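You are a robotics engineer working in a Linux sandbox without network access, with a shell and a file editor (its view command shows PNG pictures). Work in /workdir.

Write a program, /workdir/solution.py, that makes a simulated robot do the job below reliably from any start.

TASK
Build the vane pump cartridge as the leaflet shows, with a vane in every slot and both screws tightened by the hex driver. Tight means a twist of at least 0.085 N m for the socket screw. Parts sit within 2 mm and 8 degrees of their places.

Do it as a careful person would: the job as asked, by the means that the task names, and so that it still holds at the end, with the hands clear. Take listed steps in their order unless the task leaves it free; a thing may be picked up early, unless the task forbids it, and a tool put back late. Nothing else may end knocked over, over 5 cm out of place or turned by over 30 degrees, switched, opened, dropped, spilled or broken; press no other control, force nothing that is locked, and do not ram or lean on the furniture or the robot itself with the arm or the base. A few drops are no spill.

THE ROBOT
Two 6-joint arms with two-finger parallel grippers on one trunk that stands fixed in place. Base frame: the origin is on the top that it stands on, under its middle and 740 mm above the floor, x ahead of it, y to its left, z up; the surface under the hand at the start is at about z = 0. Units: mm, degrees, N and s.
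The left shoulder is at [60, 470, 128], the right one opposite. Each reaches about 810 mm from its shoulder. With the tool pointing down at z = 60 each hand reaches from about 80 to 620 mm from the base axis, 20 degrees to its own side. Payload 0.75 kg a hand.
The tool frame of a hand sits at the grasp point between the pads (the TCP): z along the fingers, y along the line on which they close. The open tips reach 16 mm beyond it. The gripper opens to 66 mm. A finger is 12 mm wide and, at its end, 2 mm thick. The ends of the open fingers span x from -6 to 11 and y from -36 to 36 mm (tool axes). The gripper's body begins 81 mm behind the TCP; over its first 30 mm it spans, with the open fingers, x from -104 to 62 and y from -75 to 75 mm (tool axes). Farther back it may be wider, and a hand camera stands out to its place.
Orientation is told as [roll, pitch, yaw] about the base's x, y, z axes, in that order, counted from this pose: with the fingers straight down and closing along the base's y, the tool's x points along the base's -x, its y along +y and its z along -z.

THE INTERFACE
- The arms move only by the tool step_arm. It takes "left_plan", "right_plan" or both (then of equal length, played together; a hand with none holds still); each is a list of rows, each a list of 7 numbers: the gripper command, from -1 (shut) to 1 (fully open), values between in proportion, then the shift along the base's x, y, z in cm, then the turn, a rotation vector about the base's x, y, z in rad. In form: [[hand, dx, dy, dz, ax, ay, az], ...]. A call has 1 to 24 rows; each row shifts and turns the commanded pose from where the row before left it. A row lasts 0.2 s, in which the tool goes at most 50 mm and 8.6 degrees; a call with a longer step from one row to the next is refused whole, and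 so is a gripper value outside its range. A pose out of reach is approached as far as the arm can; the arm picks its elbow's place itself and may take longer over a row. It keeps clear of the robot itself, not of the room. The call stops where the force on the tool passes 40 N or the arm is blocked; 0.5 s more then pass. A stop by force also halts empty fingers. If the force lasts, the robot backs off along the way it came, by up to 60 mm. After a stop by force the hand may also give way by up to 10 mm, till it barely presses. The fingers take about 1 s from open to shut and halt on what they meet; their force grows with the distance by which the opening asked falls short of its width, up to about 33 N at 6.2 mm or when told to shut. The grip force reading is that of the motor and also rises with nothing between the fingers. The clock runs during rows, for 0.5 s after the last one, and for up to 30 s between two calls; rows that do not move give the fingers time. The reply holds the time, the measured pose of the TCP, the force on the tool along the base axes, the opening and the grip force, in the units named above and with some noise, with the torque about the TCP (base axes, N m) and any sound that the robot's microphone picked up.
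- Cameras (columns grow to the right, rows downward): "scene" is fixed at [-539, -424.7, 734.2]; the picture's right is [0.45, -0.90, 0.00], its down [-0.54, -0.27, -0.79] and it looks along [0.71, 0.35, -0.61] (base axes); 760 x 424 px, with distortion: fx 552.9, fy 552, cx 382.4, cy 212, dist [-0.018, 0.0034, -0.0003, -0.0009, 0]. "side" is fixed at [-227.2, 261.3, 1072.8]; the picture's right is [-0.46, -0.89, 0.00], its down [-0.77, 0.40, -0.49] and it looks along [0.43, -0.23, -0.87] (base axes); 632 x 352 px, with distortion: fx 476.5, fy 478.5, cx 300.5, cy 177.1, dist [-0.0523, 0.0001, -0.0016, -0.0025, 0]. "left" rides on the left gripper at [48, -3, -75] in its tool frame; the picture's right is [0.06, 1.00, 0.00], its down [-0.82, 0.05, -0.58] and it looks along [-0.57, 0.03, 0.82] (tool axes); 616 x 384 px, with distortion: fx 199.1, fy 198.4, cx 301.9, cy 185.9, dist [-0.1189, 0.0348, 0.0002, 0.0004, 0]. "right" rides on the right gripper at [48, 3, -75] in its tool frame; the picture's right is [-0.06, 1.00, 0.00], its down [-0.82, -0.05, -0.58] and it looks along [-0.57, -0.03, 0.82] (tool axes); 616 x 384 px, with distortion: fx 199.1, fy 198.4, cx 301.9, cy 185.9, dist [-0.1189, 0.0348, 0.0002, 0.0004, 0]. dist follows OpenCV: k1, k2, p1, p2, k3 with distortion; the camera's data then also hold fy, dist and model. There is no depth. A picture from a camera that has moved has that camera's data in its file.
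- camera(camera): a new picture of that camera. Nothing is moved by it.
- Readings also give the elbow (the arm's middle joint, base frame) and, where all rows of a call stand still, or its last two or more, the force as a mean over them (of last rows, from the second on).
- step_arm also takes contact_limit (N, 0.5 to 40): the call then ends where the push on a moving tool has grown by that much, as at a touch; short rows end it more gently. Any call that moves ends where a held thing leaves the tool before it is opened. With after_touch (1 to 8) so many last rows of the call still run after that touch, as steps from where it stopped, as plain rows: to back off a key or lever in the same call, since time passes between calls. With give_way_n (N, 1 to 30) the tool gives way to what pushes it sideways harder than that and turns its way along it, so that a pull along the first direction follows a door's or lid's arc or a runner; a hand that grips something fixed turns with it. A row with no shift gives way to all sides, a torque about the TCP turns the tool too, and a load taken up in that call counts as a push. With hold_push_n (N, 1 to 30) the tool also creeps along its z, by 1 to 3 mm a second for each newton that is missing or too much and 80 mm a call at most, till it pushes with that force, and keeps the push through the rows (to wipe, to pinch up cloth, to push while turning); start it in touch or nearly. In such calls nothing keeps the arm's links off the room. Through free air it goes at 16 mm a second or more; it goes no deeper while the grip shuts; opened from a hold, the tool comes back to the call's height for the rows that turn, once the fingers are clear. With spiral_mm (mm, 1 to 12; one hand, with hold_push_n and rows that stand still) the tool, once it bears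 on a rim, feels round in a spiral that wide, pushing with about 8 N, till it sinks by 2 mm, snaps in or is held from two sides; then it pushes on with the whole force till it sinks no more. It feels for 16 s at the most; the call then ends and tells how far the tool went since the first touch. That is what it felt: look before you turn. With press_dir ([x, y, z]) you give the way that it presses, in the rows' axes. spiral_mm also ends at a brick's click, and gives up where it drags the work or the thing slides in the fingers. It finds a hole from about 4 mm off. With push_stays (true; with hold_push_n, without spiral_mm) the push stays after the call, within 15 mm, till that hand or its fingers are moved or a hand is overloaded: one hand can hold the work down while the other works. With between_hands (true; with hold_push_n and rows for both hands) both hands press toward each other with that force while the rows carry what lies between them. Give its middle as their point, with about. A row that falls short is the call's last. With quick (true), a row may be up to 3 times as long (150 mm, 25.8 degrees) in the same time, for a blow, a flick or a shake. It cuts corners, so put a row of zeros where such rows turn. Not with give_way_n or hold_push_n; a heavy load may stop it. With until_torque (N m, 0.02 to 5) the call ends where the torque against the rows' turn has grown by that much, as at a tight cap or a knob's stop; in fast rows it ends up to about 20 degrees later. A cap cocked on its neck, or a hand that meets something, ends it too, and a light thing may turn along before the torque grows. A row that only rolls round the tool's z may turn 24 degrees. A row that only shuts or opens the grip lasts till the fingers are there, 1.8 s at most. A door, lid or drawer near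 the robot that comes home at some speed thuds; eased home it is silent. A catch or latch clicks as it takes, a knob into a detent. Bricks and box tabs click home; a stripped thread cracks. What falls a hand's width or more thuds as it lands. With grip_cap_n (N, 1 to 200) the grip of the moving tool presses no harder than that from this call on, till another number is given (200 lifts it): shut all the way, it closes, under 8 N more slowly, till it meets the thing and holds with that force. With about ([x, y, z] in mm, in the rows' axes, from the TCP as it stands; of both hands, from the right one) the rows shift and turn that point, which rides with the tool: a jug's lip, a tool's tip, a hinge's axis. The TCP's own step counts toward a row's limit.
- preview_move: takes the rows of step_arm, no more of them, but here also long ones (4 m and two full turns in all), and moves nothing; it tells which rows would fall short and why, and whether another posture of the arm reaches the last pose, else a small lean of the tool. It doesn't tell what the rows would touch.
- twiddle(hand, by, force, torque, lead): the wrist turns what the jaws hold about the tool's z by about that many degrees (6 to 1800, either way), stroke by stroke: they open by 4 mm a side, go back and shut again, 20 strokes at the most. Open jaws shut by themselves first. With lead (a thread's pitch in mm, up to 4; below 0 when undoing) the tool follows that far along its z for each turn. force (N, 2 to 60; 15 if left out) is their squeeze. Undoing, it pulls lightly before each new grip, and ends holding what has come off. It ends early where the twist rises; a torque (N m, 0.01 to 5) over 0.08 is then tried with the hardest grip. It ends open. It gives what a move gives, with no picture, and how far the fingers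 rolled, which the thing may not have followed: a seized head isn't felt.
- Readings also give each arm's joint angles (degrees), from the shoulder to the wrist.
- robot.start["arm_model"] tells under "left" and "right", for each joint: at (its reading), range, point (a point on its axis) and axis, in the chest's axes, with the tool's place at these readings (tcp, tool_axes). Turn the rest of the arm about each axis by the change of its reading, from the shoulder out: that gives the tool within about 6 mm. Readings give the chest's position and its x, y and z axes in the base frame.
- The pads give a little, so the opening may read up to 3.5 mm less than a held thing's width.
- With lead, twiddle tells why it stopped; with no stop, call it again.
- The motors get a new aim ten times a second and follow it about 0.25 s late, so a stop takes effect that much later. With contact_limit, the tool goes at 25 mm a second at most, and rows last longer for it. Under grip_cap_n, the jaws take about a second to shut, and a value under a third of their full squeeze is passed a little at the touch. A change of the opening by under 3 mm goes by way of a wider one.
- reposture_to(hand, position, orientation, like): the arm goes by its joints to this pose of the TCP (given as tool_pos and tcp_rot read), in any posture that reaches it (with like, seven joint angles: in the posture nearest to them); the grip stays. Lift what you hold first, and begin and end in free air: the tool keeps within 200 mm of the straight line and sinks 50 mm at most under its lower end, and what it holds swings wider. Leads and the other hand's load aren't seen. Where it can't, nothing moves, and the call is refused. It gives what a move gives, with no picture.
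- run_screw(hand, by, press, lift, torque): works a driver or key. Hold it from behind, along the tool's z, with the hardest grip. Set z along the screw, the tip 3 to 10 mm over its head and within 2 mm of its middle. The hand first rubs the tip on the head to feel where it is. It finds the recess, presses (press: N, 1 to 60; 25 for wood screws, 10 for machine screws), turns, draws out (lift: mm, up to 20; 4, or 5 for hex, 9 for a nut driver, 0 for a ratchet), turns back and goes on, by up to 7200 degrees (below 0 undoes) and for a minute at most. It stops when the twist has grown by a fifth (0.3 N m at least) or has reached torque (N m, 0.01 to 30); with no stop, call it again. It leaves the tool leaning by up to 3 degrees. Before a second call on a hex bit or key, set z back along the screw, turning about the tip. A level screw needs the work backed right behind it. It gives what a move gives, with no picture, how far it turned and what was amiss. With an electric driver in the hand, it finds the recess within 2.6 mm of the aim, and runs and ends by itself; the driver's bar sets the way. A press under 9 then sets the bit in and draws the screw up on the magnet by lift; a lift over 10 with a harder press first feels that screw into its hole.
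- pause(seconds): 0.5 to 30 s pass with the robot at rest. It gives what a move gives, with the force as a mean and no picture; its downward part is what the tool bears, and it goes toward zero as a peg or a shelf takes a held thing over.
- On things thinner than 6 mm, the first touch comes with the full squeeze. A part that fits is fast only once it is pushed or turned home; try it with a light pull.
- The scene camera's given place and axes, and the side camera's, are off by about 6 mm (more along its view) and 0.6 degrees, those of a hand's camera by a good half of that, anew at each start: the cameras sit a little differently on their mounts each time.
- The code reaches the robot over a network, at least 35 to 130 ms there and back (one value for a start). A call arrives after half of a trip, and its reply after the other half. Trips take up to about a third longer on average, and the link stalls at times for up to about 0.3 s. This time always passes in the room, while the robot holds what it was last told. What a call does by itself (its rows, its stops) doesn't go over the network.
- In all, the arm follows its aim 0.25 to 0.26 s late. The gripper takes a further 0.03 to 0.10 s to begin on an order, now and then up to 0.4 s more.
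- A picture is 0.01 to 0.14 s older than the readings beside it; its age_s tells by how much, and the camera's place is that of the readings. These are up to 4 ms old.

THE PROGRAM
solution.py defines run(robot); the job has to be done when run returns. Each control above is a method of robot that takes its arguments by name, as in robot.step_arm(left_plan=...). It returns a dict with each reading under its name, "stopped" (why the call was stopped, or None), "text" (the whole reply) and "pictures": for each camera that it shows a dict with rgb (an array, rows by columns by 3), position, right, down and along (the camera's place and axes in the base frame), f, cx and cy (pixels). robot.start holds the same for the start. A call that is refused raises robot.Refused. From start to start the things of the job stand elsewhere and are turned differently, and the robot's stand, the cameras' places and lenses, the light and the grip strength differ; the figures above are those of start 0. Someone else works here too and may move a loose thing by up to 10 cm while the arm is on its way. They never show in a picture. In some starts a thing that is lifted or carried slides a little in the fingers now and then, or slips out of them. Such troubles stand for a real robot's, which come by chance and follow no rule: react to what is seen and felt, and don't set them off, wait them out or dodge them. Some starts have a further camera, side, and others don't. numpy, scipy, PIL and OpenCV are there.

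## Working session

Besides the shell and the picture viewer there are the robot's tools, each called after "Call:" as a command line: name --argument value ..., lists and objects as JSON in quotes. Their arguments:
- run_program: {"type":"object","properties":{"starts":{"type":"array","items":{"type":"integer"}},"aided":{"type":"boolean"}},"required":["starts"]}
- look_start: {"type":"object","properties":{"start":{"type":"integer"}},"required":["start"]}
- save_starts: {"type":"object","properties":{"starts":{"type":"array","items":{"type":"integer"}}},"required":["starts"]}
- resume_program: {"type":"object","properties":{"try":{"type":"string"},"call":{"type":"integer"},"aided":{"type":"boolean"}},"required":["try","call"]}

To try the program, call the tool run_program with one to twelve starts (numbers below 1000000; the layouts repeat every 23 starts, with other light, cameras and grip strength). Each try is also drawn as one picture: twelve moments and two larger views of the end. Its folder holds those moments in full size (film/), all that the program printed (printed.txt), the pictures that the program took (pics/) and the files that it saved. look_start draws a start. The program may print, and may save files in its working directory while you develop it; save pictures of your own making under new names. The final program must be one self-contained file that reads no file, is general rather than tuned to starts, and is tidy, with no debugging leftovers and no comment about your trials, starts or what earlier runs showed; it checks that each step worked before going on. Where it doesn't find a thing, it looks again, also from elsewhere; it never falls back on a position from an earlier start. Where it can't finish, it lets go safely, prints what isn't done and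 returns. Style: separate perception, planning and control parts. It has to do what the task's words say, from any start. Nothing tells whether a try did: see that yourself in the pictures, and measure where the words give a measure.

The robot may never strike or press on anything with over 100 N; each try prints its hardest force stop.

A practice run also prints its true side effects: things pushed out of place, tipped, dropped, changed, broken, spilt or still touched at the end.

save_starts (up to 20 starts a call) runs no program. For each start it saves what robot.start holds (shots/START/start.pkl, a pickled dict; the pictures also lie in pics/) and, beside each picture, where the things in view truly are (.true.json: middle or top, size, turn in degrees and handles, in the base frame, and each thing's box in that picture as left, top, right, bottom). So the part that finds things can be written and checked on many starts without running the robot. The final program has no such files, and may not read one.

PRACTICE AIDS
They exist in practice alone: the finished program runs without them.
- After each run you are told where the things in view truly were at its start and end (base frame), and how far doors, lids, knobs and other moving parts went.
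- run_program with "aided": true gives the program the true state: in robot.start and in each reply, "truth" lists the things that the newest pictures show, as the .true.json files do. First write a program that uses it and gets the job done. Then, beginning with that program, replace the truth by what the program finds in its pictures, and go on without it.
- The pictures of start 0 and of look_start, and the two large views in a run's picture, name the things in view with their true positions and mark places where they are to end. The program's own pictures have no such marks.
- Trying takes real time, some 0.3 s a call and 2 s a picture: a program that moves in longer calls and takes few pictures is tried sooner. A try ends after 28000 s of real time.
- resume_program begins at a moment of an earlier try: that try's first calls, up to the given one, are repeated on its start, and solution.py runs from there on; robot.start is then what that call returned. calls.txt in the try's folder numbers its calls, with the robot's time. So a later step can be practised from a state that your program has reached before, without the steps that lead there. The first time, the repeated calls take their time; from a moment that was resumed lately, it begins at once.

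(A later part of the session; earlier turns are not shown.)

```bash
cd /workdir && cat src/c_vision.py src/f_control.py
```

```text
# ============================================================================
# PERCEPTION: PICTURES AND FITS
# ============================================================================

CAMERA_MOUNTS = {
    "left": np.array([[0.0598, -0.8166, -0.5741, 48.40], [0.9982, 0.0488, 0.0346, -2.94],
                      [-0.0003, -0.5751, 0.8181, -75.02], [0, 0, 0, 1]]),
    "right": np.array([[-0.0598, -0.8168, -0.5739, 47.82], [0.9982, -0.0490, -0.0342, 2.82],
                       [-0.0002, -0.5749, 0.8182, -74.29], [0, 0, 0, 1]]),
}
MOUNT_SPREAD = np.array([3.0, 3.0, 4.0, 0.3, 0.3, 0.3])
DIRECTIONS = 8  # edges are sorted into this many directions
EDGE_NOISE = 0.6  # px
FINE_SHARE, GOOD_SHARE, FAIR_SHARE = 0.65, 0.55, 0.47  # of a fitted shape's samples that lie on edges


def finger_corners(opening, sign):
    """A finger's outline in the tool frame: down its back, across its tip, up its pad."""
    y = opening / 2
    back, rear = np.array([8.19, y + 2.1, TIP_Z]), np.array([-1.45, y - 0.08, TIP_Z])
    corners = [back + 30 * np.array([0.203, 0.418, -1]), back, (8.19, y - 0.02, TIP_Z),
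               rear, rear + 30 * np.array([-0.365, 0.10, -1])]
    return np.array(corners) * (1, sign, 1)


def finger_shape(opening):
    edges = []
    for sign in (-1, 1):
        corners = finger_corners(opening, sign)
        for a, b in (corners[:2], corners[2:4], corners[3:]):
            inset = 2 * (b - a) / norm(b - a)
            edges.append(segment(a + inset, b - inset, step=norm(b - a) / 14))
    return Shape(edges)


class Picture:
    """A picture of a hand's camera, with the camera's pose and the pixels that the hand hides."""

    def __init__(self, data, camera, stance=None):
        self.data, self.camera, self.stance = data, camera, stance
        self.rgb = np.asarray(data["rgb"], np.float32)
        self.smooth = cv2.GaussianBlur(self.rgb, (0, 0), 0.6)
        self.free = np.zeros(self.rgb.shape[:2], np.uint8)
        self.free[3:-3, 3:-3] = 1

    def project(self, points):
        local = carried(inv(self.camera), points)
        depth = np.maximum(local[..., 2], 1.0)
        x, y = np.clip(local[..., 0] / depth, -3, 3), np.clip(local[..., 1] / depth, -3, 3)
        k1, k2, p1, p2, k3 = self.data.get("dist", np.zeros(5))
        r2 = x * x + y * y
        gain = 1 + r2 * (k1 + r2 * (k2 + r2 * k3))
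        u = x * gain + 2 * p1 * x * y + p2 * (r2 + 2 * x * x)
        v = y * gain + 2 * p2 * x * y + p1 * (r2 + 2 * y * y)
        return np.stack([self.data["f"] * u + self.data["cx"],
                         self.data.get("fy", self.data["f"]) * v + self.data["cy"]], -1)

    def index(self, pixels):
        rows, columns = self.free.shape
        return (np.clip(pixels[..., 1] + 0.5, 0, rows - 1).astype(int),
                np.clip(pixels[..., 0] + 0.5, 0, columns - 1).astype(int))

    def shows(self, points):
        return self.free[self.index(self.project(points))] > 0

    def colours(self, points):
        return self.smooth[self.index(self.project(points))]

    def hide(self, outline):
        outline = np.round(outline).astype(np.int32)
        cv2.fillPoly(self.free, [outline], 0)
        cv2.polylines(self.free, [outline], True, 0, 5)

    def hide_fingers(self, tool, opening):
        rows, columns = self.free.shape
        for sign, border in ((-1, 0), (1, columns)):
            pixels = self.project(carried(tool, finger_corners(opening, sign)))
            pad = pixels[4] + 8 * (pixels[4] - pixels[3])
            self.hide(np.vstack([(border, pixels[0, 1] - 8), pixels, pad, (border, 2 * rows)]))
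        self.free[int(0.86 * rows):] = 0

    def hide_solid(self, points):
        self.hide(cv2.convexHull(self.project(points).astype(np.float32))[:, 0])

    @cached_property
    def tint(self):
        """How much redder than the bench each pixel is, as a log ratio of red to blue."""
        redness = np.log((self.smooth[..., 0] + 6) / (self.smooth[..., 2] + 6))
        return redness - np.median(redness[(self.free > 0) & (redness > -0.2)])

    @cached_property
    def edge_distance(self):
        """For each direction, how far each pixel lies from an edge that runs that way."""
        tone = cv2.GaussianBlur(16 * np.sqrt(self.rgb + 8), (0, 0), 0.9)
        dx, dy = cv2.Sobel(tone, -1, 1, 0), cv2.Sobel(tone, -1, 0, 1)
        channel = np.hypot(dx, dy).argmax(2)[..., None]
        dx, dy = (np.take_along_axis(d, channel, 2)[..., 0] for d in (dx, dy))
        floor = max(10.0, 2.0 * float(np.median(np.hypot(dx, dy))))
        on_edge = cv2.Canny(np.int16(dx), np.int16(dy), floor, 2 * floor, L2gradient=True) > 0
        running = np.arctan2(dx, -dy) * DIRECTIONS / np.pi
        return np.array([cv2.distanceTransform(
            np.uint8(~(on_edge & (abs(wrapped(running - k, DIRECTIONS)) < 1))), cv2.DIST_L2, 3)
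            for k in range(DIRECTIONS)])

    def samples(self, shape, pose):
        """The shape's visible samples, as points and tangents in the outer frame."""
        samples = shape.seen_from((inv(pose) @ self.camera)[:3, 3])
        return carried(pose, samples[:, :3]), samples[:, 3:] @ pose[:3, :3].T

    def trace(self, points, tangents):
        pixels = self.project(points)
        along = self.project(points + 0.1 * tangents) - pixels
        return pixels, along / (norm(along, axis=-1, keepdims=True) + 1e-9)

    def match(self, shape, pose, shifts, slack, most=160):
        """How well the shape's edges lie on the picture's (0 to 1), for each shift of the pose."""
        points, tangents = self.samples(shape, pose)
        chosen = np.linspace(0, len(points) - 1, min(most, len(points))).astype(int)
        points, (_, along) = points[chosen], self.trace(points[chosen], tangents[chosen])
        running = np.round(np.arctan2(along[:, 1], along[:, 0]) * DIRECTIONS / np.pi).astype(int)
        where = self.index(self.project(np.float32(points + np.reshape(shifts, (-1, 1, 3)))))
        near = np.maximum(0, 1 - self.edge_distance[(running % DIRECTIONS, *where)] / slack)
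        free = self.free[where]
        return (near * free).sum(1) / (free.sum(1) + 0.15 * len(points) + 1e-9)

    def nearest_edges(self, pixels, along, reach):
        """For each sample, the way across it to the best edge within reach, and if there is one."""
        across = np.c_[-along[:, 1], along[:, 0]]
        ways = np.arange(-reach - 1, reach + 1.01, 0.25)
        profile = 0
        for aside in (-1, 0, 1):
            line = np.float32((pixels + aside * along)[:, None] + ways[:, None] * across[:, None])
            profile = profile + cv2.remap(self.smooth, line, None, cv2.INTER_CUBIC) / 3
        slope, ways = norm(profile[:, 4:] - profile[:, :-4], axis=2), ways[3:-3]
        before, middle, after = slope[:, :-2], slope[:, 1:-1], slope[:, 2:]
        peak = (middle > before) & (middle >= after) & (middle > 2.5 + 0.025 * profile[:, 3:-3].mean(2))
        merit = peak * np.sqrt(middle) * np.exp(-(ways / reach) ** 2)
        best = np.arange(len(pixels)), merit.argmax(1)
        bend = np.minimum((before - 2 * middle + after)[best], -1e-6)
        return ways[best[1]] + 0.125 * np.clip((before - after)[best] / bend, -1, 1), peak.any(1)


@dataclass
class Fit:
    """A fitted pose. step and weight are the picture's own estimate and its information."""
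    pose: np.ndarray
    step: np.ndarray
    weight: np.ndarray
    hits: int = 0
    shown: int = 0

    @property
    def share(self):
        return self.hits / (self.shown + 5)


def refine(picture, shape, prior, covariance, start, reaches=(6, 4, 3, 2, 1.5, 1.5)):
    """Draws the shape's edges onto the picture's, within what the prior allows."""
    fit = Fit(start, np.zeros(6), np.zeros((6, 6)))
    firmness = inv(covariance)
    for reach in reaches:
        points, tangents = picture.samples(shape, fit.pose)
        shown = picture.shows(points)
        if shown.sum() < 6:
            return Fit(start, np.zeros(6), np.zeros((6, 6)))
        points = points[shown]
        pixels, along = picture.trace(points, tangents[shown])
        way, found = picture.nearest_edges(pixels, along, reach)
        by_shift = ((picture.project(points + 0.1 * np.eye(3)[:, None]) - pixels)
                    * np.c_[-along[:, 1], along[:, 0]]).sum(2).T / 0.1
        slopes = np.c_[by_shift, np.radians(np.cross(points - fit.pose[:3, 3], by_shift))]
        to_prior, step = step_between(fit.pose, prior), np.zeros(6)
        for _ in range(4):
            trust = found / (1 + ((way - slopes @ step) / (0.4 * reach)) ** 2) ** 2
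            weighted = slopes.T * trust / (EDGE_NOISE * reach / 1.5) ** 2
            weight = weighted @ slopes
            step = np.linalg.solve(weight + firmness, weighted @ way + firmness @ to_prior)
        hits = found & (abs(way - slopes @ step) < 0.7)
        weight += 1e-4 * np.eye(6)
        own_step = np.linalg.solve(weight, weighted @ (way - slopes @ step))
        fit = Fit(nudged(fit.pose, step), own_step, weight, int(hits.sum()), len(points))
    return fit


def better(fit, rivals, margin=1.12):
    """The fit, unless one of its rivals is clearly better."""
    rival = max(rivals, key=lambda rival: rival.hits)
    return rival if rival.share > GOOD_SHARE and rival.hits > margin * fit.hits + 8 else fit


def locate(picture, shape, prior, covariance, size):
    """The best fit of a standing shape within about three deviations of the prior."""
    spread = 3 * np.sqrt(np.diag(covariance))
    pitch = 3 * norm(prior[:3, 3] - picture.camera[:3, 3]) / picture.data["f"]
    shifts = np.array(list(itertools.product(
        *map(symmetric_range, np.minimum(spread[:3], (40, 40, 10)), (pitch, pitch, 10)))))
    guesses = []
    for turn in symmetric_range(min(spread[5], 90), np.degrees(1.5 * pitch / size)):
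        scores = picture.match(shape, prior @ upright(yaw=turn), shifts, slack=5)
        guesses += [(scores[i], *shifts[i], turn) for i in np.argsort(-scores)[:4]]
    starts = []
    for _, *guess in sorted(guesses, reverse=True):
        distances = (norm(np.subtract(guess, other) * (1, 1, 1, np.radians(size))) for other in starts)
        if len(starts) < 5 and all(distance > 2.5 * pitch for distance in distances):
            starts.append(guess)
    fits = [refine(picture, shape, prior, covariance, frame(shift) @ prior @ upright(yaw=turn))
            for *shift, turn in starts]
    fits.append(refine(picture, shape, prior, covariance, prior, (3, 2, 1.5, 1.5)))

    def merit(fit):
        strayed = step_between(prior, fit.pose)
        return fit.hits / (fit.shown + 40) - min(0.1, 0.005 * strayed @ np.linalg.solve(covariance, strayed))

    return max(fits, key=merit)


def best_turn(picture, shape, pose, half_range, play=0.2):
    """The best fit of a shape that may turn about its own axis, and shift by its play."""
    turns = symmetric_range(half_range, 1.5)
    scores = [picture.match(shape, pose @ upright(yaw=turn), (0, 0, 0), slack=2.5)[0] for turn in turns]
    start = pose @ upright(yaw=turns[np.argmax(scores)])
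    covariance = np.diag([play, play, 0.2, 0.1, 0.1, 3]) ** 2
    return refine(picture, shape, start, covariance, start, (2 + play, 2, 1.5, 1.5))


def fit_mount(side, shots):
    """Where the camera truly sits on the hand, from pictures of the fingers at known openings."""
    nominal = CAMERA_MOUNTS[side]
    lens = frame(nominal[:3, 3])
    prior, covariance = lens, np.diag(MOUNT_SPREAD ** 2)
    for data, opening in shots:
        picture, shape = Picture(data, nominal), finger_shape(opening).at(inv(lens))
        spread = 3.2 * np.sqrt(np.diag(covariance))
        shifts = np.array(list(itertools.product(*(symmetric_range(s, 0.8) for s in spread[:3]))))
        best = shifts[np.argsort(-picture.match(shape, prior, shifts, slack=3))[:40:8]]
        fit = max((refine(picture, shape, prior, covariance, frame(shift) @ prior, (3, 2, 1.5, 1, 1))
                   for shift in best), key=lambda fit: fit.hits)
        if fit.share < 0.6:
            return None
        prior, covariance = fit.pose, inv(inv(covariance) + fit.weight)
    return lens @ inv(prior) @ nominal


# ============================================================================
# CONTROL
# ============================================================================

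FULL_OPENING = 66.0
MOST_ROWS = 24
OVERRUN = 70.0  # how far a hand goes on after it has lost its load
ROLL_SENSE = {"left": -1, "right": 1}  # the left arm's joints read as in a mirror


def joint_lag(side, tool, heading):
    """By how much the joints trail their command, under gravity and by friction."""
    reach = norm((wrist_of(tool) - SHOULDERS[side])[:2]) / 100
    by_gravity = np.array([0, -0.3, -0.18, 0, 0.2, 0]) * (reach - 3)
    return by_gravity + heading * np.array([0, 0.18 * reach, 0.46, 0, 0.28, 0])


class Link:
    """The robot and its newest readings."""

    def __init__(self, robot):
        self.robot, self.readings = robot, dict(robot.start)

    def call(self, control, **arguments):
        try:
            reply = getattr(self.robot, control)(**arguments)
        except self.robot.Refused as refusal:
            raise Setback(f"{control} was refused: {refusal}") from refusal
        self.readings.update(reply)
        return reply


@dataclass
class Held:
    """A thing in the fingers: its pose in the tool frame, the opening that it gave, and
    where it was taken from (its socket, or its pose on the bench)."""
    name: str
    pose: np.ndarray
    width: float
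    origin: np.ndarray
    measured: bool = True  # whether the last try to see its pose worked

    @property
    def is_awry(self):
        """Tells whether a disc or the driver has slid or tipped so far that it should be taken anew."""
        tipped = np.degrees(np.arccos(min(1.0, -self.pose[2, 2])))
        tip_height = carried(inv(self.pose), (TIP_X, 0, TIP_Z))[2]
        if self.name == "hex driver":
            return tipped > 6 or not 72 < tip_height < 104
        return not self.measured or tipped > LEAN + 5 or not 1.5 < tip_height < HANDLING[self.name].height - 6.5


class Arm:
    """One arm. aim is where it is meant to be, sent its command, tool what the readings give."""

    def __init__(self, link, side):
        self.link, self.side = link, side
        self.aim = self.sent = upright(*self.tool[:3, 3], bearing(self.tool[:, 1]) - 90) @ DOWN
        self.heading = np.zeros(6)  # which way each joint last went
        self.asked_opening = FULL_OPENING
        self.mount = CAMERA_MOUNTS[side]
        self.visit = 0
        self.held = None

    def reading(self, name):
        return self.link.readings[f"{self.side}_{name}"]

    @property
    def tool(self):
        turn = Rotation.from_euler("xyz", self.reading("tcp_rot"), degrees=True)
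        return frame(self.reading("tool_pos"), turn.as_rotvec(degrees=True)) @ DOWN

    @property
    def opening(self):
        return float(self.reading("grip_width"))

    @property
    def body(self):
        """The hand and what it holds, as points in the tool frame."""
        if not self.held:
            return hand_points(max(self.opening, self.asked_opening))
        return np.vstack([hand_points(self.opening), carried(self.held.pose, np.vstack(BODIES[self.held.name]))])

    def stance(self, tool):
        load = self.held.name if self.held and self.held.name in DISC_SIZES else None
        return Stance(self.side, tool, load, self.visit)

    def shoot(self):
        return self.link.call("camera", camera=self.side)["pictures"][self.side]

    def _send(self, steps, **options):
        """Plays one row for each step of the command; tells whether all of them ran."""
        grip = 2 * self.asked_opening / FULL_OPENING - 1
        rows = [np.r_[grip, step[:3] / 10, np.radians(step[3:])].tolist() for step in steps]
        start = self.tool
        reply = self.link.call("step_arm", **{f"{self.side}_plan": rows}, **options)
        cut_short = bool(reply["stopped"]) or any("out of reach" in key for key in reply)
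        if cut_short:
            self.aim = self.sent = self.tool
        if self.held and self.opening < 0.45 * self.held.width:
            lost, self.held = self.held, None
            back = (start - self.tool)[:2, 3]
            raise Dropped(lost.name, upright(*back * OVERRUN / max(norm(back), OVERRUN)) @ self.tool @ lost.pose)
        return not cut_short

    def _advance(self, aim):
        """The step of the command that leads the tool to the next aim, the joints' lag included."""
        change = joint_angles(self.side, aim) - joint_angles(self.side, self.aim)
        if norm(change) < 1e-6:
            return np.zeros(6)
        self.heading = np.clip(self.heading + change / 0.25, -1, 1)
        lead = joint_jacobian(self.side, aim, aim[:3, 3]) @ joint_lag(self.side, aim, self.heading)
        step = step_between(self.sent, nudged(aim, lead))
        step *= min(1, 49 / (norm(step[:3]) + 1e-9), 8.5 / (norm(step[3:]) + 1e-9))
        self.aim, self.sent = aim, nudged(self.sent, step)
        return step

    def play(self, aims):
        aims = [aim for a, b in zip([self.aim] + aims, aims) for aim in eased(self.side, a, b)]
        return all(self._send([self._advance(aim) for aim in aims[first:first + MOST_ROWS]])
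                   for first in range(0, len(aims), MOST_ROWS))

    def grip(self, opening):
        self.held, self.asked_opening = None, min(opening, FULL_OPENING)
        self.play([self.aim])

    def follow(self, corners):
        """Moves through the corners, slowing at each."""
        aims = [self.aim]
        for corner in corners:
            if norm(step_between(aims[-1], corner)) > 0.5:
                aims += glide(self.side, aims[-1], corner, 30) + [corner]
        self.visit += 1
        if not self.play(aims[1:]):
            raise Setback(f"the {self.side} arm was stopped on its way")

    def rise(self, height, stride=10, up=UP):
        """Shifts the aim straight up, or down."""
        return self.play(glide(self.side, self.aim, in_reach(self.side, frame(height * up) @ self.aim), stride))

    def settle(self, goal, slack, tries=7):
        """Brings the fingertips, or the foot of what they hold, to the goal by the readings.

        Friction makes small corrections stick, so each one is a fresh descent from above.
        """
        foot = frame(self.held.pose[:3, 3] if self.held else (TIP_X, 0, TIP_Z))
        leaning = not self.held and goal[2, 2] > -0.98
        up, propped = -goal[:3, 2] if leaning else UP, 0
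        for attempt in range(tries + 1):
            miss = step_between(self.tool @ foot, goal @ foot)
            allowed = slack * (1 + 0.1 * attempt)
            if norm(miss[:2]) < allowed and abs(miss[2]) < 1 + allowed and norm(miss[3:]) < 0.6 + allowed:
                say('   settled', attempt, miss)  # dev
                return True
            propped = (propped + 1) * (miss[2] < -3 - allowed)
            if attempt == tries or propped > 2:
                break
            gain = 1.0 if attempt == 0 else np.where(abs(miss) > 3, 0.9, 0.7)
            aim = nudged(self.aim @ foot, gain * miss) @ inv(foot)
            top, *descent = (frame(height * up) @ aim for height in (20, 12, 6, 0, 0))
            if not self.play(glide(self.side, self.aim, in_reach(self.side, top), 30) + descent):
                self.rise(max(0.0, aim[2, 3] - self.aim[2, 3]) + 12)
                break
        say('   UNSETTLED', attempt, miss)  # dev
        return False

    def lower(self, depth, overdrive, up=UP):
        """Sinks by depth, or till the command has run ahead by overdrive; gives how far it sank."""
        start, sunk, pushed = self.tool[2, 3], 0.0, 0.0
        while sunk < depth - 1 and pushed - sunk < overdrive:
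            step = max(2.0, min(8, depth - sunk, overdrive + 2 - (pushed - sunk)))
            if not self.rise(-step, 3, up):
                break
            sunk, pushed = start - self.tool[2, 3], pushed + step
        say('   lowered', round(depth, 1), round(sunk, 1), round(pushed, 1), self.reading('contact_force'))  # dev
        return sunk

    def renew_command(self):
        """Gives the command afresh as a whole pose, since the sum of many rows drifts."""
        orientation = Rotation.from_matrix((self.sent @ DOWN)[:3, :3]).as_euler("xyz", degrees=True)
        self.link.call("reposture_to", hand=self.side, position=self.sent[:3, 3].tolist(),
                       orientation=orientation.tolist(), like=list(self.reading("joint angles")))

    def push(self, force, rows=5):
        """Creeps along the tool's z into touch and presses. The command must be renewed afterward."""
        self._send([np.zeros(6)] * rows, hold_push_n=force)

    def roll(self, angle, **options):
        """Rolls the wrist alone; gives by how many degrees it trails, which grows with the twist."""
        count = int(abs(angle) / 15) + 1
        step = np.r_[0, 0, 0, self.sent[:3, 2] * angle / count]
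        self.aim, self.sent = self.aim @ upright(yaw=angle), self.sent @ upright(yaw=angle)
        if not self._send([step] * count, **options):
            raise Setback(f"the {self.side} wrist was stopped")
        return joint_angles(self.side, self.sent)[5] - ROLL_SENSE[self.side] * self.reading("joint angles")[-1]

    def draw_back(self, height):
        """Rises after a push, by the readings, and renews the command there."""
        goal = self.tool[2, 3] + height
        for _ in range(4):
            if self.tool[2, 3] < goal - 4:
                self.rise(goal - self.tool[2, 3] + 4, 8)
        surplus = self.aim[2, 3] - self.tool[2, 3]
        self.aim, self.sent = raised(self.aim, -surplus), raised(self.sent, -surplus)
        self.renew_command()
```

```bash
cd /workdir && cat src/d_search.py src/d_x_bench.py; cat dev/show.py; cat dev/s.sh
```

```text
# ============================================================================
# PERCEPTION: FINDING THINGS ANYWHERE ON THE BENCH
# ============================================================================

BENCH_X, BENCH_Y = (-180.0, 420.0), (-480.0, 480.0)
BLUE, STEEL, BRASS, ORANGE = (-9, -0.45), (-0.4, 0.12), (0.1, 9), (0.45, 9)  # ranges of tint


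def patch_ring(radius, z):
    return arc(radius, z)[::4, :3]


def patch_rows(length, y, z):
    return np.array(list(itertools.product(np.linspace(8 - length / 2, length / 2 - 8, 7), (-y, y), [z])))


@dataclass
class Looks:
    """How a thing looks: its edges, its radius, the turn after which it looks the same
    again, and patches (points, range of tint)."""
    shape: Shape
    size: float
    period: float
    patches: list

    def tint_share(self, picture, pose, shifts=(0, 0, 0)):
        """The share of the patches' visible points that have their tint, for each shift."""
        right = shown = 0
        for points, (low, high) in self.patches:
            where = picture.index(picture.project(carried(pose, points) + np.reshape(shifts, (-1, 1, 3))))
            tint, free = picture.tint[where], picture.free[where]
            right, shown = right + (free * (tint > low) * (tint < high)).sum(1), shown + free.sum(1)
        return right / (shown + 1)

    def guesses(self, picture, pose, shifts):
        """The best (score, shifted pose), in a list that is empty if the tints are wrong everywhere."""
        tints = self.tint_share(picture, pose, shifts)
        shifts, tints = shifts[tints > 0.4], tints[tints > 0.4]
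        if not len(shifts):
            return []
        scores = picture.match(self.shape, pose, shifts, slack=4, most=70) * (1 + tints)
        return [(scores.max(), frame(shifts[scores.argmax()]) @ pose)]

    def merit(self, picture, fit):
        return fit.hits / (fit.shown + 40) * (0.5 + 0.5 * self.tint_share(picture, fit.pose)[0])


def distinct(guesses, count, spacing):
    """The best of the (score, pose) guesses that lie apart."""
    chosen = []
    for score, pose in sorted(guesses, key=lambda guess: -guess[0]):
        if len(chosen) < count and all(offset(pose, other) > spacing for _, other in chosen):
            chosen.append((score, pose))
    return chosen


def rough_poses(picture, looks, taken):
    """The most promising poses of a standing thing in a picture, away from the taken spots."""
    tile = 60.0
    shifts = np.array(list(itertools.product(*[symmetric_range(tile / 2, 4)] * 2, [0])))
    turns = np.arange(0, looks.period, 6 if looks.size > DISC_RADIUS else looks.period / 3)
    guesses = []
    for x, y in itertools.product(np.arange(*BENCH_X, tile) + tile / 2, np.arange(*BENCH_Y, tile) + tile / 2):
        if norm(picture.camera[:2, 3] - (x, y)) > max(1.15 * picture.camera[2, 3], 220):
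            continue
        near = shifts[picture.shows(shifts + (x, y, 10))]
        for spot in taken:
            near = near[norm(near[:, :2] + (x, y) - spot, axis=1) > DISC_RADIUS]
        for turn in turns if len(near) else ():
            guesses += looks.guesses(picture, upright(x, y, 0, turn), near)
    return distinct(guesses, 2, 30)


def rightly_turned(picture, looks, fit, covariance):
    """A disc's rim fits at any turn; this is the fit at the turn where its holes agree too."""
    start = best_turn(picture, looks.shape, fit.pose, looks.period / 2).pose
    return refine(picture, looks.shape, start, covariance, start, (3, 2, 1.5, 1.5))


def buried(points, discs):
    """Tells for each point whether it lies deep inside one of the discs, given by the middles of their tops."""
    way = np.reshape(points, (-1, 1, 3)) - np.reshape(discs, (-1, 3))
    return ((norm(way[..., :2], axis=2) < 25) & (way[..., 2] < -7)).any(1)


def best_of(looks, rough, spread, discs=()):
    """The best fit that one of the rough (picture, pose) leads to, as (merit, picture, fit)."""
    covariance = np.diag([*spread, 3 if looks.size > DISC_RADIUS else looks.period / 6]) ** 2
    found = [(0.0, None, None)]
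    for picture, pose in rough:
        fits = [locate(picture, looks.shape, turned(pose, turn), covariance, looks.size)
                for turn in np.arange(0, looks.period, 180)]
        if looks.size <= DISC_RADIUS:
            fits.append(rightly_turned(picture, looks, fits[0], covariance))
        found += [(looks.merit(picture, fit), picture, fit) for fit in fits if not buried(fit.pose[:3, 3], discs)]
    return max(found, key=lambda candidate: candidate[0])


def find_standing(pictures, looks, taken):
    rough = sorted(((score, picture, pose) for picture in pictures
                    for score, pose in rough_poses(picture, looks, taken)), key=lambda guess: -guess[0])
    return best_of(looks, [guess[1:] for guess in rough[:6]], (3, 3, 6, 2.5, 2.5))


def find_fallen(picture, looks, spot, discs):
    """Seeks a disc round a spot, where it may lie on other discs or lean against things."""
    shifts = np.array(list(itertools.product(*[symmetric_range(110, 4)] * 2, range(0, 49, 12))))
    shifts = shifts[~buried(shifts + (*spot, 0), discs)]
    tilts = [(0, 0)] + [polar(lean, way) for lean in (15, 30) for way in range(0, 360, 900 // lean)]
    guesses = [guess for tilt in tilts for turn in np.arange(3) * looks.period / 3
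               for guess in looks.guesses(picture, frame((*spot, 0), (*tilt, 0)) @ upright(yaw=turn), shifts)]
    return best_of(looks, [(picture, pose) for _, pose in distinct(guesses, 14, 8)], (3, 3, 10, 10, 10), discs)


# ============================================================================
# PERCEPTION: THE STATE OF THE BENCH
# ============================================================================

THINGS = ("screw block", "vane block", "port plate", "cam ring", "rotor", "top plate")
STOCKED_IN = {"pin": "screw block", "screw": "screw block", "hex driver": "screw block", "vane": "vane block"}
FAIR_MERIT = 0.45
PUSHED = np.diag([8.0, 8.0, 0, 0, 0, 8.0]) ** 2  # the covariance of a thing that has had a push
UNSEATED = (2.5, 0.8, 0.8)  # a thing that is this much higher or more tilted than it can be does not lie flat
HANDLE_PATCH = [(0, 0, z) for z in range(76, 122, 15)]
TELLTALES = {"pin": Shape(2 * SHAPES["pin"].edges, posts=SHAPES["pin"].posts),
             "screw": Shape(2 * SHAPES["screw"].edges), "rotor": ROTOR_BORE + ROTOR_SLOTS,
             "cam ring": RING_FACE, "top plate": TOP_FACE}


def shows_at(picture, kind, pose):
    """Tells whether a part is seen at this pose. A slot with no vane in it is dark."""
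    if kind == "vane":
        def tone(y):
            return np.median(picture.colours(carried(pose, [(x, y, VANE_HEIGHT) for x in range(-3, 4)]))[:, 2])
        return max(map(tone, (-0.5, 0, 0.5))) > 0.55 * min(map(tone, (-4, 4)))
    if kind == "hex driver":
        return np.median(picture.tint[picture.index(picture.project(carried(pose, HANDLE_PATCH)))]) > ORANGE[0]
    covariance = np.diag([0.8, 0.8, 1.0, 0.5, 0.5, 0.5]) ** 2
    return refine(picture, TELLTALES[kind], pose, covariance, pose, (4, 3, 2, 1.5)).share > 0.4


class Bench:
    """Where things stand, what is left in the blocks and what is built on the port plate."""

    def __init__(self):
        self.belief = Belief()
        self.places = {}
        self.homes = {}  # where each thing was last found by a search
        self.stock = {"pin": list(PIN_SOCKETS), "screw": list(SCREW_SOCKETS),
                      "vane": list(VANE_SOCKETS), "hex driver": [DRIVER_SOCKET]}
        self.built = {name: [] for name in ("pin", "rotor", "cam ring", "vane", "top plate", "screw")}
        self.rotor = upright(z=PORT_HEIGHT)  # its pose on the port plate

    def looks(self, name):
        if name == "port plate":
            return self._cartridge_looks()
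        if name in DISC_SIZES:
            patch = {"cam ring": (34, RING_HEIGHT), "rotor": (18, RING_HEIGHT), "top plate": (28, FLANGE_HEIGHT)}
            return Looks(SHAPES[name], DISC_SIZES[name], 36 if name == "rotor" else 180,
                         [(patch_ring(*patch[name]), STEEL)])
        shape = sum((SHAPES[kind].at(socket) for kind, block in STOCKED_IN.items() if block == name
                     for socket in self.stock[kind]), SHAPES[name])
        length, width, height = TRAY_SIZE if name == "vane block" else BLOCK_SIZE
        patches = [(patch_rows(length, width / 2 - 7, height), BLUE)]
        if name == "screw block" and self.stock["hex driver"]:
            patches.append((carried(DRIVER_SOCKET, HANDLE_PATCH), ORANGE))
        return Looks(shape, length / 2, 180 if name == "vane block" else 360, patches)

    def _cartridge_looks(self):
        on_plate = upright(z=PORT_HEIGHT)
        if self.built["top plate"]:
            shape = (SHAPES["top plate"].at(upright(z=RING_TOP))
                     + Shape([arc(DISC_RADIUS, z, facing=1) for z in (0, PORT_HEIGHT)]))
            return Looks(shape, DISC_RADIUS, 180, [(patch_ring(28, STACK_TOP), STEEL)])
        shape, face, tint = SHAPES["port plate"], PORT_HEIGHT, BRASS
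        if self.built["cam ring"]:
            shape, face, tint = (RING_FACE + disc_wall(RING_HEIGHT, 41.9)).at(on_plate), RING_TOP, STEEL
        for seat in self.built["pin"]:
            shape += Shape(SHAPES["pin"].edges, posts=[(0, 0, PIN_RADIUS, face - seat[2, 3], PIN_LENGTH - 1)]).at(seat)
        if self.built["rotor"]:
            shape += ROTOR_BORE.at(on_plate)
        return Looks(shape, DISC_RADIUS, 180, [(patch_ring(29, face), tint)])

    def pose(self, name):
        """Where a thing most likely truly is."""
        pose = self.belief.expect(Sighting(None, self.places[name]))[0]
        return pose if self.has_fallen(name) else flattened(pose)

    def has_fallen(self, name):
        return name in self.places and self.places[name].fallen

    def expect(self, stance, name):
        return self.belief.expect(Sighting(stance, self.places[name]))

    def is_strange(self, stance, name):
        """Tells whether an arm is unsure of the bench's height in this stance."""
        return self.expect(stance, name)[1][2, 2] > 1.3 ** 2

    def learn(self, stance, name, fit):
        """Takes in a fit; a thing that turns up far from its place gets a new one."""
        blank, fallen = Place(flattened(fit.pose), np.zeros(2)), self.has_fallen(name)
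        pose = blank.pose @ inv(self.belief.expect(Sighting(stance, blank))[0]) @ fit.pose
        if fallen or name not in self.places or apart(self.places[name].pose, flattened(pose), 12, 5):
            self.places[name] = Place(pose if fallen else flattened(pose), fallen=fallen)
        expected, covariance = self.expect(stance, name)
        surprise = step_between(expected, fit.pose)
        if (surprise ** 2 > 12 * np.diag(covariance))[[0, 1, 5]].any():
            self.places[name].loosen(norm(surprise[:2]), abs(surprise[5]))
        self.belief.learn(Sighting(stance, self.places[name]), fit)

    def track(self, picture, name):
        """The fit of a thing near where it is expected, or None."""
        looks = self.looks(name)
        expected, covariance = self.expect(picture.stance, name)
        fit = locate(picture, looks.shape, expected, 2 * covariance, looks.size)
        if fit.share < FINE_SHARE:
            fit = better(fit, [locate(picture, looks.shape, expected, 4 * covariance + PUSHED, looks.size)])
        if looks.size == DISC_RADIUS and not picture.stance.load:
            fit = better(fit, [rightly_turned(picture, looks, fit, covariance)], margin=1.02)
        say('  look', name, fit.hits, fit.shown, step_between(expected, fit.pose), np.sqrt(np.diag(covariance)))  # dev
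        note(picture, [(looks.shape, fit.pose)], name)  # dev
        excess = abs(step_between(expected, fit.pose)) - 3 * np.sqrt(np.diag(covariance))
        excused = self.has_fallen(name) or (self.is_strange(picture.stance, name) and fit.share > FINE_SHARE)
        if fit.share < FAIR_SHARE or fit.hits < 30 or ((excess[2:5] > UNSEATED).any() and not excused):
            return None
        self.learn(picture.stance, name, fit)
        return fit

    def top_of(self, picture, name):
        """The middle of a disc's upper face, as it lies in this picture."""
        self.track(picture, name)
        face, _ = self.looks(name).patches[0]
        return carried(self.expect(picture.stance, name)[0], face.mean(0))

    def find(self, pictures, name):
        """Seeks a thing all over the pictures; tells whether it was found."""
        looks = self.looks(name)
        if self.has_fallen(name):
            discs = [self.top_of(pictures[0], other) for other in DISC_SIZES if other in self.places and other != name]
            merit, picture, fit = find_fallen(pictures[0], looks, self.pose(name)[:2, 3], discs)
        else:
            taken = [self.pose(other)[:2, 3] for other in self.places if other != name]
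            merit, picture, fit = find_standing(pictures, looks, taken)
        say('  find', name, round(merit, 2), fit and (fit.hits, fit.shown, fit.pose[:3, 3], fit.pose[:2, 2], round(yaw_of(fit.pose))))  # dev
        if fit and self.has_fallen(name): note(picture, [(looks.shape, fit.pose)], 'fallen')  # dev
        if merit < FAIR_MERIT:
            return False
        if name in self.places:
            turn = yaw_of(self.places[name].pose) - yaw_of(fit.pose)
            fit.pose = fit.pose @ upright(yaw=turn - wrapped(turn, looks.period))
        self.learn(picture.stance, name, fit)
        for other in pictures:
            if other is not picture and other.shows(fit.pose[:3, 3]) and norm((other.camera - fit.pose)[:2, 3]) < 260:
                self.track(other, name)
        if not self.has_fallen(name):
            self.homes[name] = self.pose(name)
        return True

    def track_rotor(self, picture, plate, trust):
        """Follows the rotor's turn and its play on the shaft."""
        centred = plate @ upright(z=PORT_HEIGHT, yaw=yaw_of(self.rotor))
        fit = best_turn(picture, TELLTALES["rotor"], centred, 18, play=0.8)
        if fit.share > GOOD_SHARE:
            change = step_between(self.rotor, inv(plate) @ fit.pose) * (1, 1, 0, 0, 0, 1)
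            self.rotor = nudged(self.rotor, trust * change)
        say('  spin', round(yaw_of(self.rotor), 1), fit.hits, fit.shown, self.rotor[:2, 3])  # dev


exec(open('/workdir/dev/off.py').read())
import zlib,json
def say(*a): 
    if VERB: print(*a)
VERB=1
def note(*a): pass
def rundir(run): return glob.glob(f'/workdir/runs/{run.replace("s","_start") if "_" not in run else run}{"" if "s" in run else "*"}')[0].rstrip('/')+'/'
class LN(dict):
    def __missing__(n,k):
        d=dict(n['data']);d['rgb']=cv2.imread(n['file'])[...,::-1]
        p=Picture(d,n['camera'],Stance(**n['stance']));p.free=np.unpackbits(np.frombuffer(zlib.decompress(n['free']),np.uint8)).reshape(p.free.shape);return p
def load(run):
    D=rundir(run);LOG,NOTES=pickle.load(open(D+'log.pkl','rb'));R={e[0]:e for e in LOG};out=[]
    F=sorted(glob.glob(D+'pics/*.png'),key=lambda f:int(f.split('/')[-1].split('_')[0]));C=[e[0] for e in LOG if e[1]=='camera'];F=dict(zip(C,F[-len(C):]))
    for n in NOTES:
        n=LN(n);n['file']=F[n['n']];n['data']=R[n['n']][3]['pictures'][n['stance']['side']];n['tool']=n['stance']['tool']
        n['items']=[(Shape(**s),q) for s,q in n['items']];n['truth']=R[n['n']][3].get('truth');out.append(n)
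    return LOG,out
if __name__=='__main__':
    o=dict(a.split('=') for a in sys.argv[2:]);LOG,N=load(sys.argv[1])
    lo,hi=map(int,o.get('r','0,99999').split(','));N=[n for n in N if lo<=n['n']<=hi]
    if 'n' in o: N=[n for n in N if str(n['n']) in o['n'].split(',')]
    box=tuple(map(int,o.get('box','185,20,425,220').split(',')))
    grid([draw(n['pic'],n['items'] if 'raw' not in o else [],box,float(o.get('sc',1.5)),label=str(n['n'])+' '+n['tag']) for n in N[:int(o.get('max',16))]],int(o.get('cols',4)))
awk -v a=$2 -v b=$3 '$1>=a && $1<=b' runs/${1/s/_start}/said.txt | sed -E -e 's/ +/ /g' -e '/ look /s/\] \[.*/]/' -e 's/\[ /[/g; s/ \]/]/g' | cut -c1-${4:-130}
```

```bash
cd /workdir && bash dev/s.sh 064s131 155 260 150 | grep -v -e settled -e ' spin ' | head -70; cat dev/off.py; cat src/b_shapes.py | sed -n 60,152p
```

```text
 155 look port plate 185 236 [-0.03 -0.63 0.31 0.07 0.33 -0.01]
 155 == step 6 fit cam ring 1 of 1 t 281.2
 155 TAKE cam ring left 2 10
 158 look cam ring 233 267 [-2.48 -1.72 1.45 0.09 -0.26 -0.35]
 160 look cam ring 234 268 [-0.07 0.12 -0.16 0.11 -0.34 -0.06]
 169 gripped 16.8 24.0 [0.13 0.86 -1.03 0.12 0.03 -0.27]
 170 INSERT cam ring 3
 173 held cam ring 67 162 [-4.21 -1.06 -0.46 -2.13 -0.56 -0.71]
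 173 look port plate 192 225 [-1.1 -0.25 -0.05 0.07 0.08 0.33]
 175 held cam ring 62 163 [-3.79 -1.4 -0.72 -2.03 -0.65 -0.11]
 175 look port plate 189 220 [0. 0.13 0.26 0.22 -0.22 0.04]
 177 held cam ring 108 166 [-5.1 -0.13 -0.13 -0.7 -0.36 2.29]
 177 look port plate 141 164 [-0.23 0.06 0.08 0.22 0.14 -0.07]
 191 lowered 19.1 17.6 23.7 [-0.3, -1.8, 8.6]
 192 held cam ring 117 154 [0.17 0.88 -7.35 -8.19 1.66 0.14]
 192 MISSED cam ring True
 193 held cam ring 130 153 [-0.07 0.09 -0.24 -1.21 0.53 4.62]
 196 held cam ring 63 152 [0.5 -1.08 -0.17 1.83 0.68 1.35]
 196 look port plate 157 194 [-0.12 0.33 -1.04 0.26 0.05 -0.03]
 198 held cam ring 60 141 [-0.31 1.69 0.92 0.87 -1.06 -0.49]
 198 look port plate 134 156 [-0.25 0.31 0.37 0. 0.06 0.08]
 207 lowered 17.2 3.6 10.9 [-1.6, -1.1, 14.9]
 207 MISSED cam ring True
 208 held cam ring 133 158 [-0.07 -0.28 4.03 6.43 -3.92 -0.04]
 211 held cam ring 146 165 [-0.44 -0.62 2.35 3.93 2.93 1.32]
 211 look port plate 173 214 [0.1 -0.22 -0.15 -0.07 -0.11 -0.06]
 213 held cam ring 133 162 [-0. 0.02 0.1 0.12 -0.01 0.06]
 213 look port plate 132 163 [0.5 -0.08 -0.28 -0.15 0.09 -0.27]
 228 UNSETTLED 14 [0.16 1.46 -1.65 -0.03 -0.06 0.1]
 232 lowered 19.1 20.6 20.2 [-0.3, -2.7, 1.3]
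 233 held cam ring 144 165 [0.09 -0.14 0.1 0.3 0.2 -0.06]
 238 look port plate 262 319 [-2.23 3.71 0.16 0.15 0.08 1.81]
 238 == step 7 fit vane 1 of 10 t 405.1
 238 SLIDE vane block [3.47 -19.7 0. 0. 0. 0.]
 238 TAKE vane right 1 0
 242 look vane block 234 240 [-0.05 1.52 -0.37 -0.33 -0.32 0.17]
 244 look vane block 209 213 [0.31 0.24 0.19 -0.25 -0.16 0.01]
 252 gripped 2.0 23.8 [-0.66 -0.91 -1.81 0.08 0. -0.05]
 257 look vane block 236 252 [-0.99 3.88 0.18 -0.35 -0.07 -2.16]
 257 TAKE vane right 1 12
 260 look vane block 101 112 [0.41 -0.58 0.71 -0.55 -0.46 -0.25]
import glob,pickle,time,sys
for f in sorted(glob.glob('/workdir/src/[a-y]_*.py')): exec(compile(open(f).read(),f,'exec'))
np.set_printoptions(suppress=True,precision=2,linewidth=200)
def toolof(rd,h):
    M=np.eye(4);M[:3,:3]=Rotation.from_euler('xyz',rd[h+'_tcp_rot'],degrees=True).as_matrix();M[:3,3]=rd[h+'_tool_pos'];return M@DOWN
def draw(pic,items,box=None,sc=2,size=(240,170),label=''):
    if box is None:
        c=pic.project(carried(items[0][1],(0,0,15))) ;x=int(np.clip(c[0]-size[0]/2,0,616-size[0]));y=int(np.clip(c[1]-size[1]/2,0,384-size[1]));box=(x,y,x+size[0],y+size[1])
    im=np.uint8(255*(pic.rgb/255)**.75)[box[1]:box[3],box[0]:box[2],::-1];im=cv2.resize(np.ascontiguousarray(im),None,fx=sc,fy=sc,interpolation=cv2.INTER_CUBIC)
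    for (shape,pose),col in zip(items,((0,0,255),(0,255,0),(255,0,255))*9):
        P,_=pic.samples(shape,pose)
        for (u,v),s in zip(pic.project(P),pic.shows(P)): cv2.circle(im,(int((u-box[0]+.5)*sc),int((v-box[1]+.5)*sc)),0 if sc<3 else 1,col if s else (255,255,0),-1)
    cv2.putText(im,label,(3,14),0,.45,(0,255,255),1)
    return im
def grid(ims,cols,out='/workdir/v/a.png'):
    ims=list(ims);H=max(i.shape[0] for i in ims);W=max(i.shape[1] for i in ims)
    ims=[np.pad(i,((0,H-i.shape[0]),(0,W-i.shape[1]),(0,0))) for i in ims]
    while len(ims)%cols: ims.append(ims[0]*0)
    cv2.imwrite(out,np.vstack([np.hstack(ims[i:i+cols]) for i in range(0,len(ims),cols)]))
    def seen_from(self, eye):
        """The samples [point, tangent] that show from a place in the shape's own frame."""
        samples = np.vstack(self.edges + [self._wall_edges(w, eye) for w in self.walls]
                            + [line for post in self.posts for line in self._outline(post, eye)])
        rays = eye - samples[:, :3]
        shows = ~samples[:, 6:].any(1) | ((samples[:, 6:] * rays).sum(1) > 0.08 * norm(rays, axis=1))
        for x, y, radius, _, top in self.posts + self.drums:
            to_axis = (x, y) - samples[:, :2]
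            under_top = np.clip((top - samples[:, 2]) / np.maximum(rays[:, 2], 1e-6), 0, 1)
            nearest = (to_axis * rays[:, :2]).sum(1) / ((rays[:, :2] ** 2).sum(1) + 1e-9)
            miss = norm(to_axis - np.clip(nearest, 0, under_top)[:, None] * rays[:, :2], axis=1)
            shows &= (miss > radius - 0.1) | (samples[:, 2] > top - 0.5)
        return samples[shows, :6]

    @staticmethod
    def _wall_edges(samples, eye):
        """A hidden wall shows its top alone; at a grazing angle top and foot blur, and both are left out."""
        rays = eye - samples[:, :3]
        width = (samples[:, 6:9] * rays).sum(1) * samples[:, 9] / (rays ** 2).sum(1)
        top = np.c_[samples[:, :6], np.zeros((len(samples), 3))]
        foot = top.copy()
        foot[:, 2] -= samples[:, 9]
        hidden, edge_on, plain = width < 0, width < 0.005, width > 0.02
        return np.vstack([top[hidden | plain], foot[edge_on & ~hidden | plain]])

    @staticmethod
    def _outline(post, eye):
        x, y, radius, foot, top = post
        to_eye = eye[:2] - (x, y)
        seen_length = (top - foot) * norm(to_eye) / norm(eye - (x, y, top))
        if norm(to_eye) < 1.5 * radius or seen_length < EDGE_STEP:
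            return []
        spread = np.degrees(np.arccos(radius / norm(to_eye)))
        sides = polar(radius, bearing(to_eye) + np.array([-spread, spread])) + (x, y)
        step = EDGE_STEP * (top - foot) / seen_length
        return [segment((*side, foot), (*side, top), step=step) for side in sides]


def hole_mouths(z, pin_radius, screw_radius):
    return ([arc(pin_radius, z, hole) for hole in PIN_HOLES]
            + [arc(screw_radius, z, hole) for hole in SCREW_HOLES])


def disc_wall(height, radius=DISC_RADIUS):
    return Shape(walls=[wall(arc(radius, height, facing=1), height)])


def slab(length, width, height, corner=4.0):
    """A block with cut corners."""
    x, y = length / 2 - 0.1, width / 2 - 0.1
    half = [(x, corner - y), (x, y - corner), (x - corner, y), (corner - x, y)]
    corners = np.c_[np.vstack([half, np.negative(half)]), np.full(8, height)]
    return Shape(walls=[wall(segment(a, b, np.cross(b - a, (0, 0, 1)) / norm(b - a), 3.0), height)
                        for a, b in zip(corners, np.roll(corners, -1, 0))])


def around(shape, angles):
    return sum((shape.at(upright(yaw=angle)) for angle in angles), Shape())


PORT_FACE = (Shape(hole_mouths(PORT_HEIGHT, 4.87, 4.04) + [arc(6.7, SHAFT_TOP)],
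                   posts=[(0, 0, SHAFT_RADIUS, PORT_HEIGHT, SHAFT_TOP - 1)])
             + around(Shape([arc(r, PORT_HEIGHT, span=(27, 63)) for r in (18.4, 23.3)]
                            + [segment((*polar(19, a), PORT_HEIGHT), (*polar(23, a), PORT_HEIGHT))
                               for a in (25, 65)]), (0, 90, 180, 270)))
RING_FACE = Shape(hole_mouths(RING_HEIGHT, 5.15, 4.27) + [arc(26.6, RING_HEIGHT, oval=BORE_OVAL)])
TOP_FACE = Shape(hole_mouths(FLANGE_HEIGHT, 5.07, 4.11) + [arc(HUB_RADIUS, HUB_TOP), arc(9.16, HUB_TOP)],
                 posts=[(0, 0, HUB_RADIUS, FLANGE_HEIGHT, HUB_TOP)])
ROTOR_BORE = Shape([arc(9.2, RING_HEIGHT)], drums=[(0, 0, ROTOR_RADIUS, 0, RING_HEIGHT)])
ROTOR_SLOTS = around(Shape([arc(ROTOR_RADIUS, RING_HEIGHT, span=(8, 28)),
                            segment((12.4, -1.5, RING_HEIGHT), (12.4, 1.5, RING_HEIGHT))]
                           + [segment((13, y, RING_HEIGHT), (23, y, RING_HEIGHT)) for y in (-2.42, 2.42)]),
                     SLOT_ANGLES)
SHAPES = {
    "port plate": PORT_FACE + disc_wall(PORT_HEIGHT),
    "cam ring": RING_FACE + disc_wall(RING_HEIGHT, 41.9)
    + Shape([arc(BORE_RADIUS, 1.0, oval=BORE_OVAL, facing=-1)]),
    "top plate": TOP_FACE + disc_wall(FLANGE_HEIGHT),
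    "rotor": ROTOR_BORE + ROTOR_SLOTS
    + around(Shape([arc(ROTOR_RADIUS, 0, span=(8, 28), facing=1)]), SLOT_ANGLES),
    "vane block": slab(*TRAY_SIZE),
    "screw block": slab(*BLOCK_SIZE) + Shape(
        [arc(COLLAR_RADIUS, COLLAR_TOP)],
        posts=[(0, 0, COLLAR_RADIUS, BLOCK_SIZE[2], COLLAR_TOP)]).at(raised(DRIVER_SOCKET, -SOCKET_FLOOR)),
    "pin": Shape([arc(3.07, PIN_LENGTH)], posts=[(0, 0, PIN_RADIUS, 14, PIN_LENGTH - 1)]),
    "screw": Shape([arc(4.8, SCREW_LENGTH)], posts=[(0, 0, SHANK_RADIUS, 14, SHANK_LENGTH)],
                   drums=[(0, 0, HEAD_RADIUS, SHANK_LENGTH, SCREW_LENGTH)]),
    "vane": Shape([segment((-4.5, y, VANE_HEIGHT), (4.5, y, VANE_HEIGHT)) for y in (-1.2, 1.2)]
                  + [segment((x, -1, VANE_HEIGHT), (x, 1, VANE_HEIGHT)) for x in (-5.1, 5.1)]),
    "hex driver": Shape(posts=[(0, 0, BIT_RADIUS, COLLAR_TOP, BIT_LENGTH)]),
}
```

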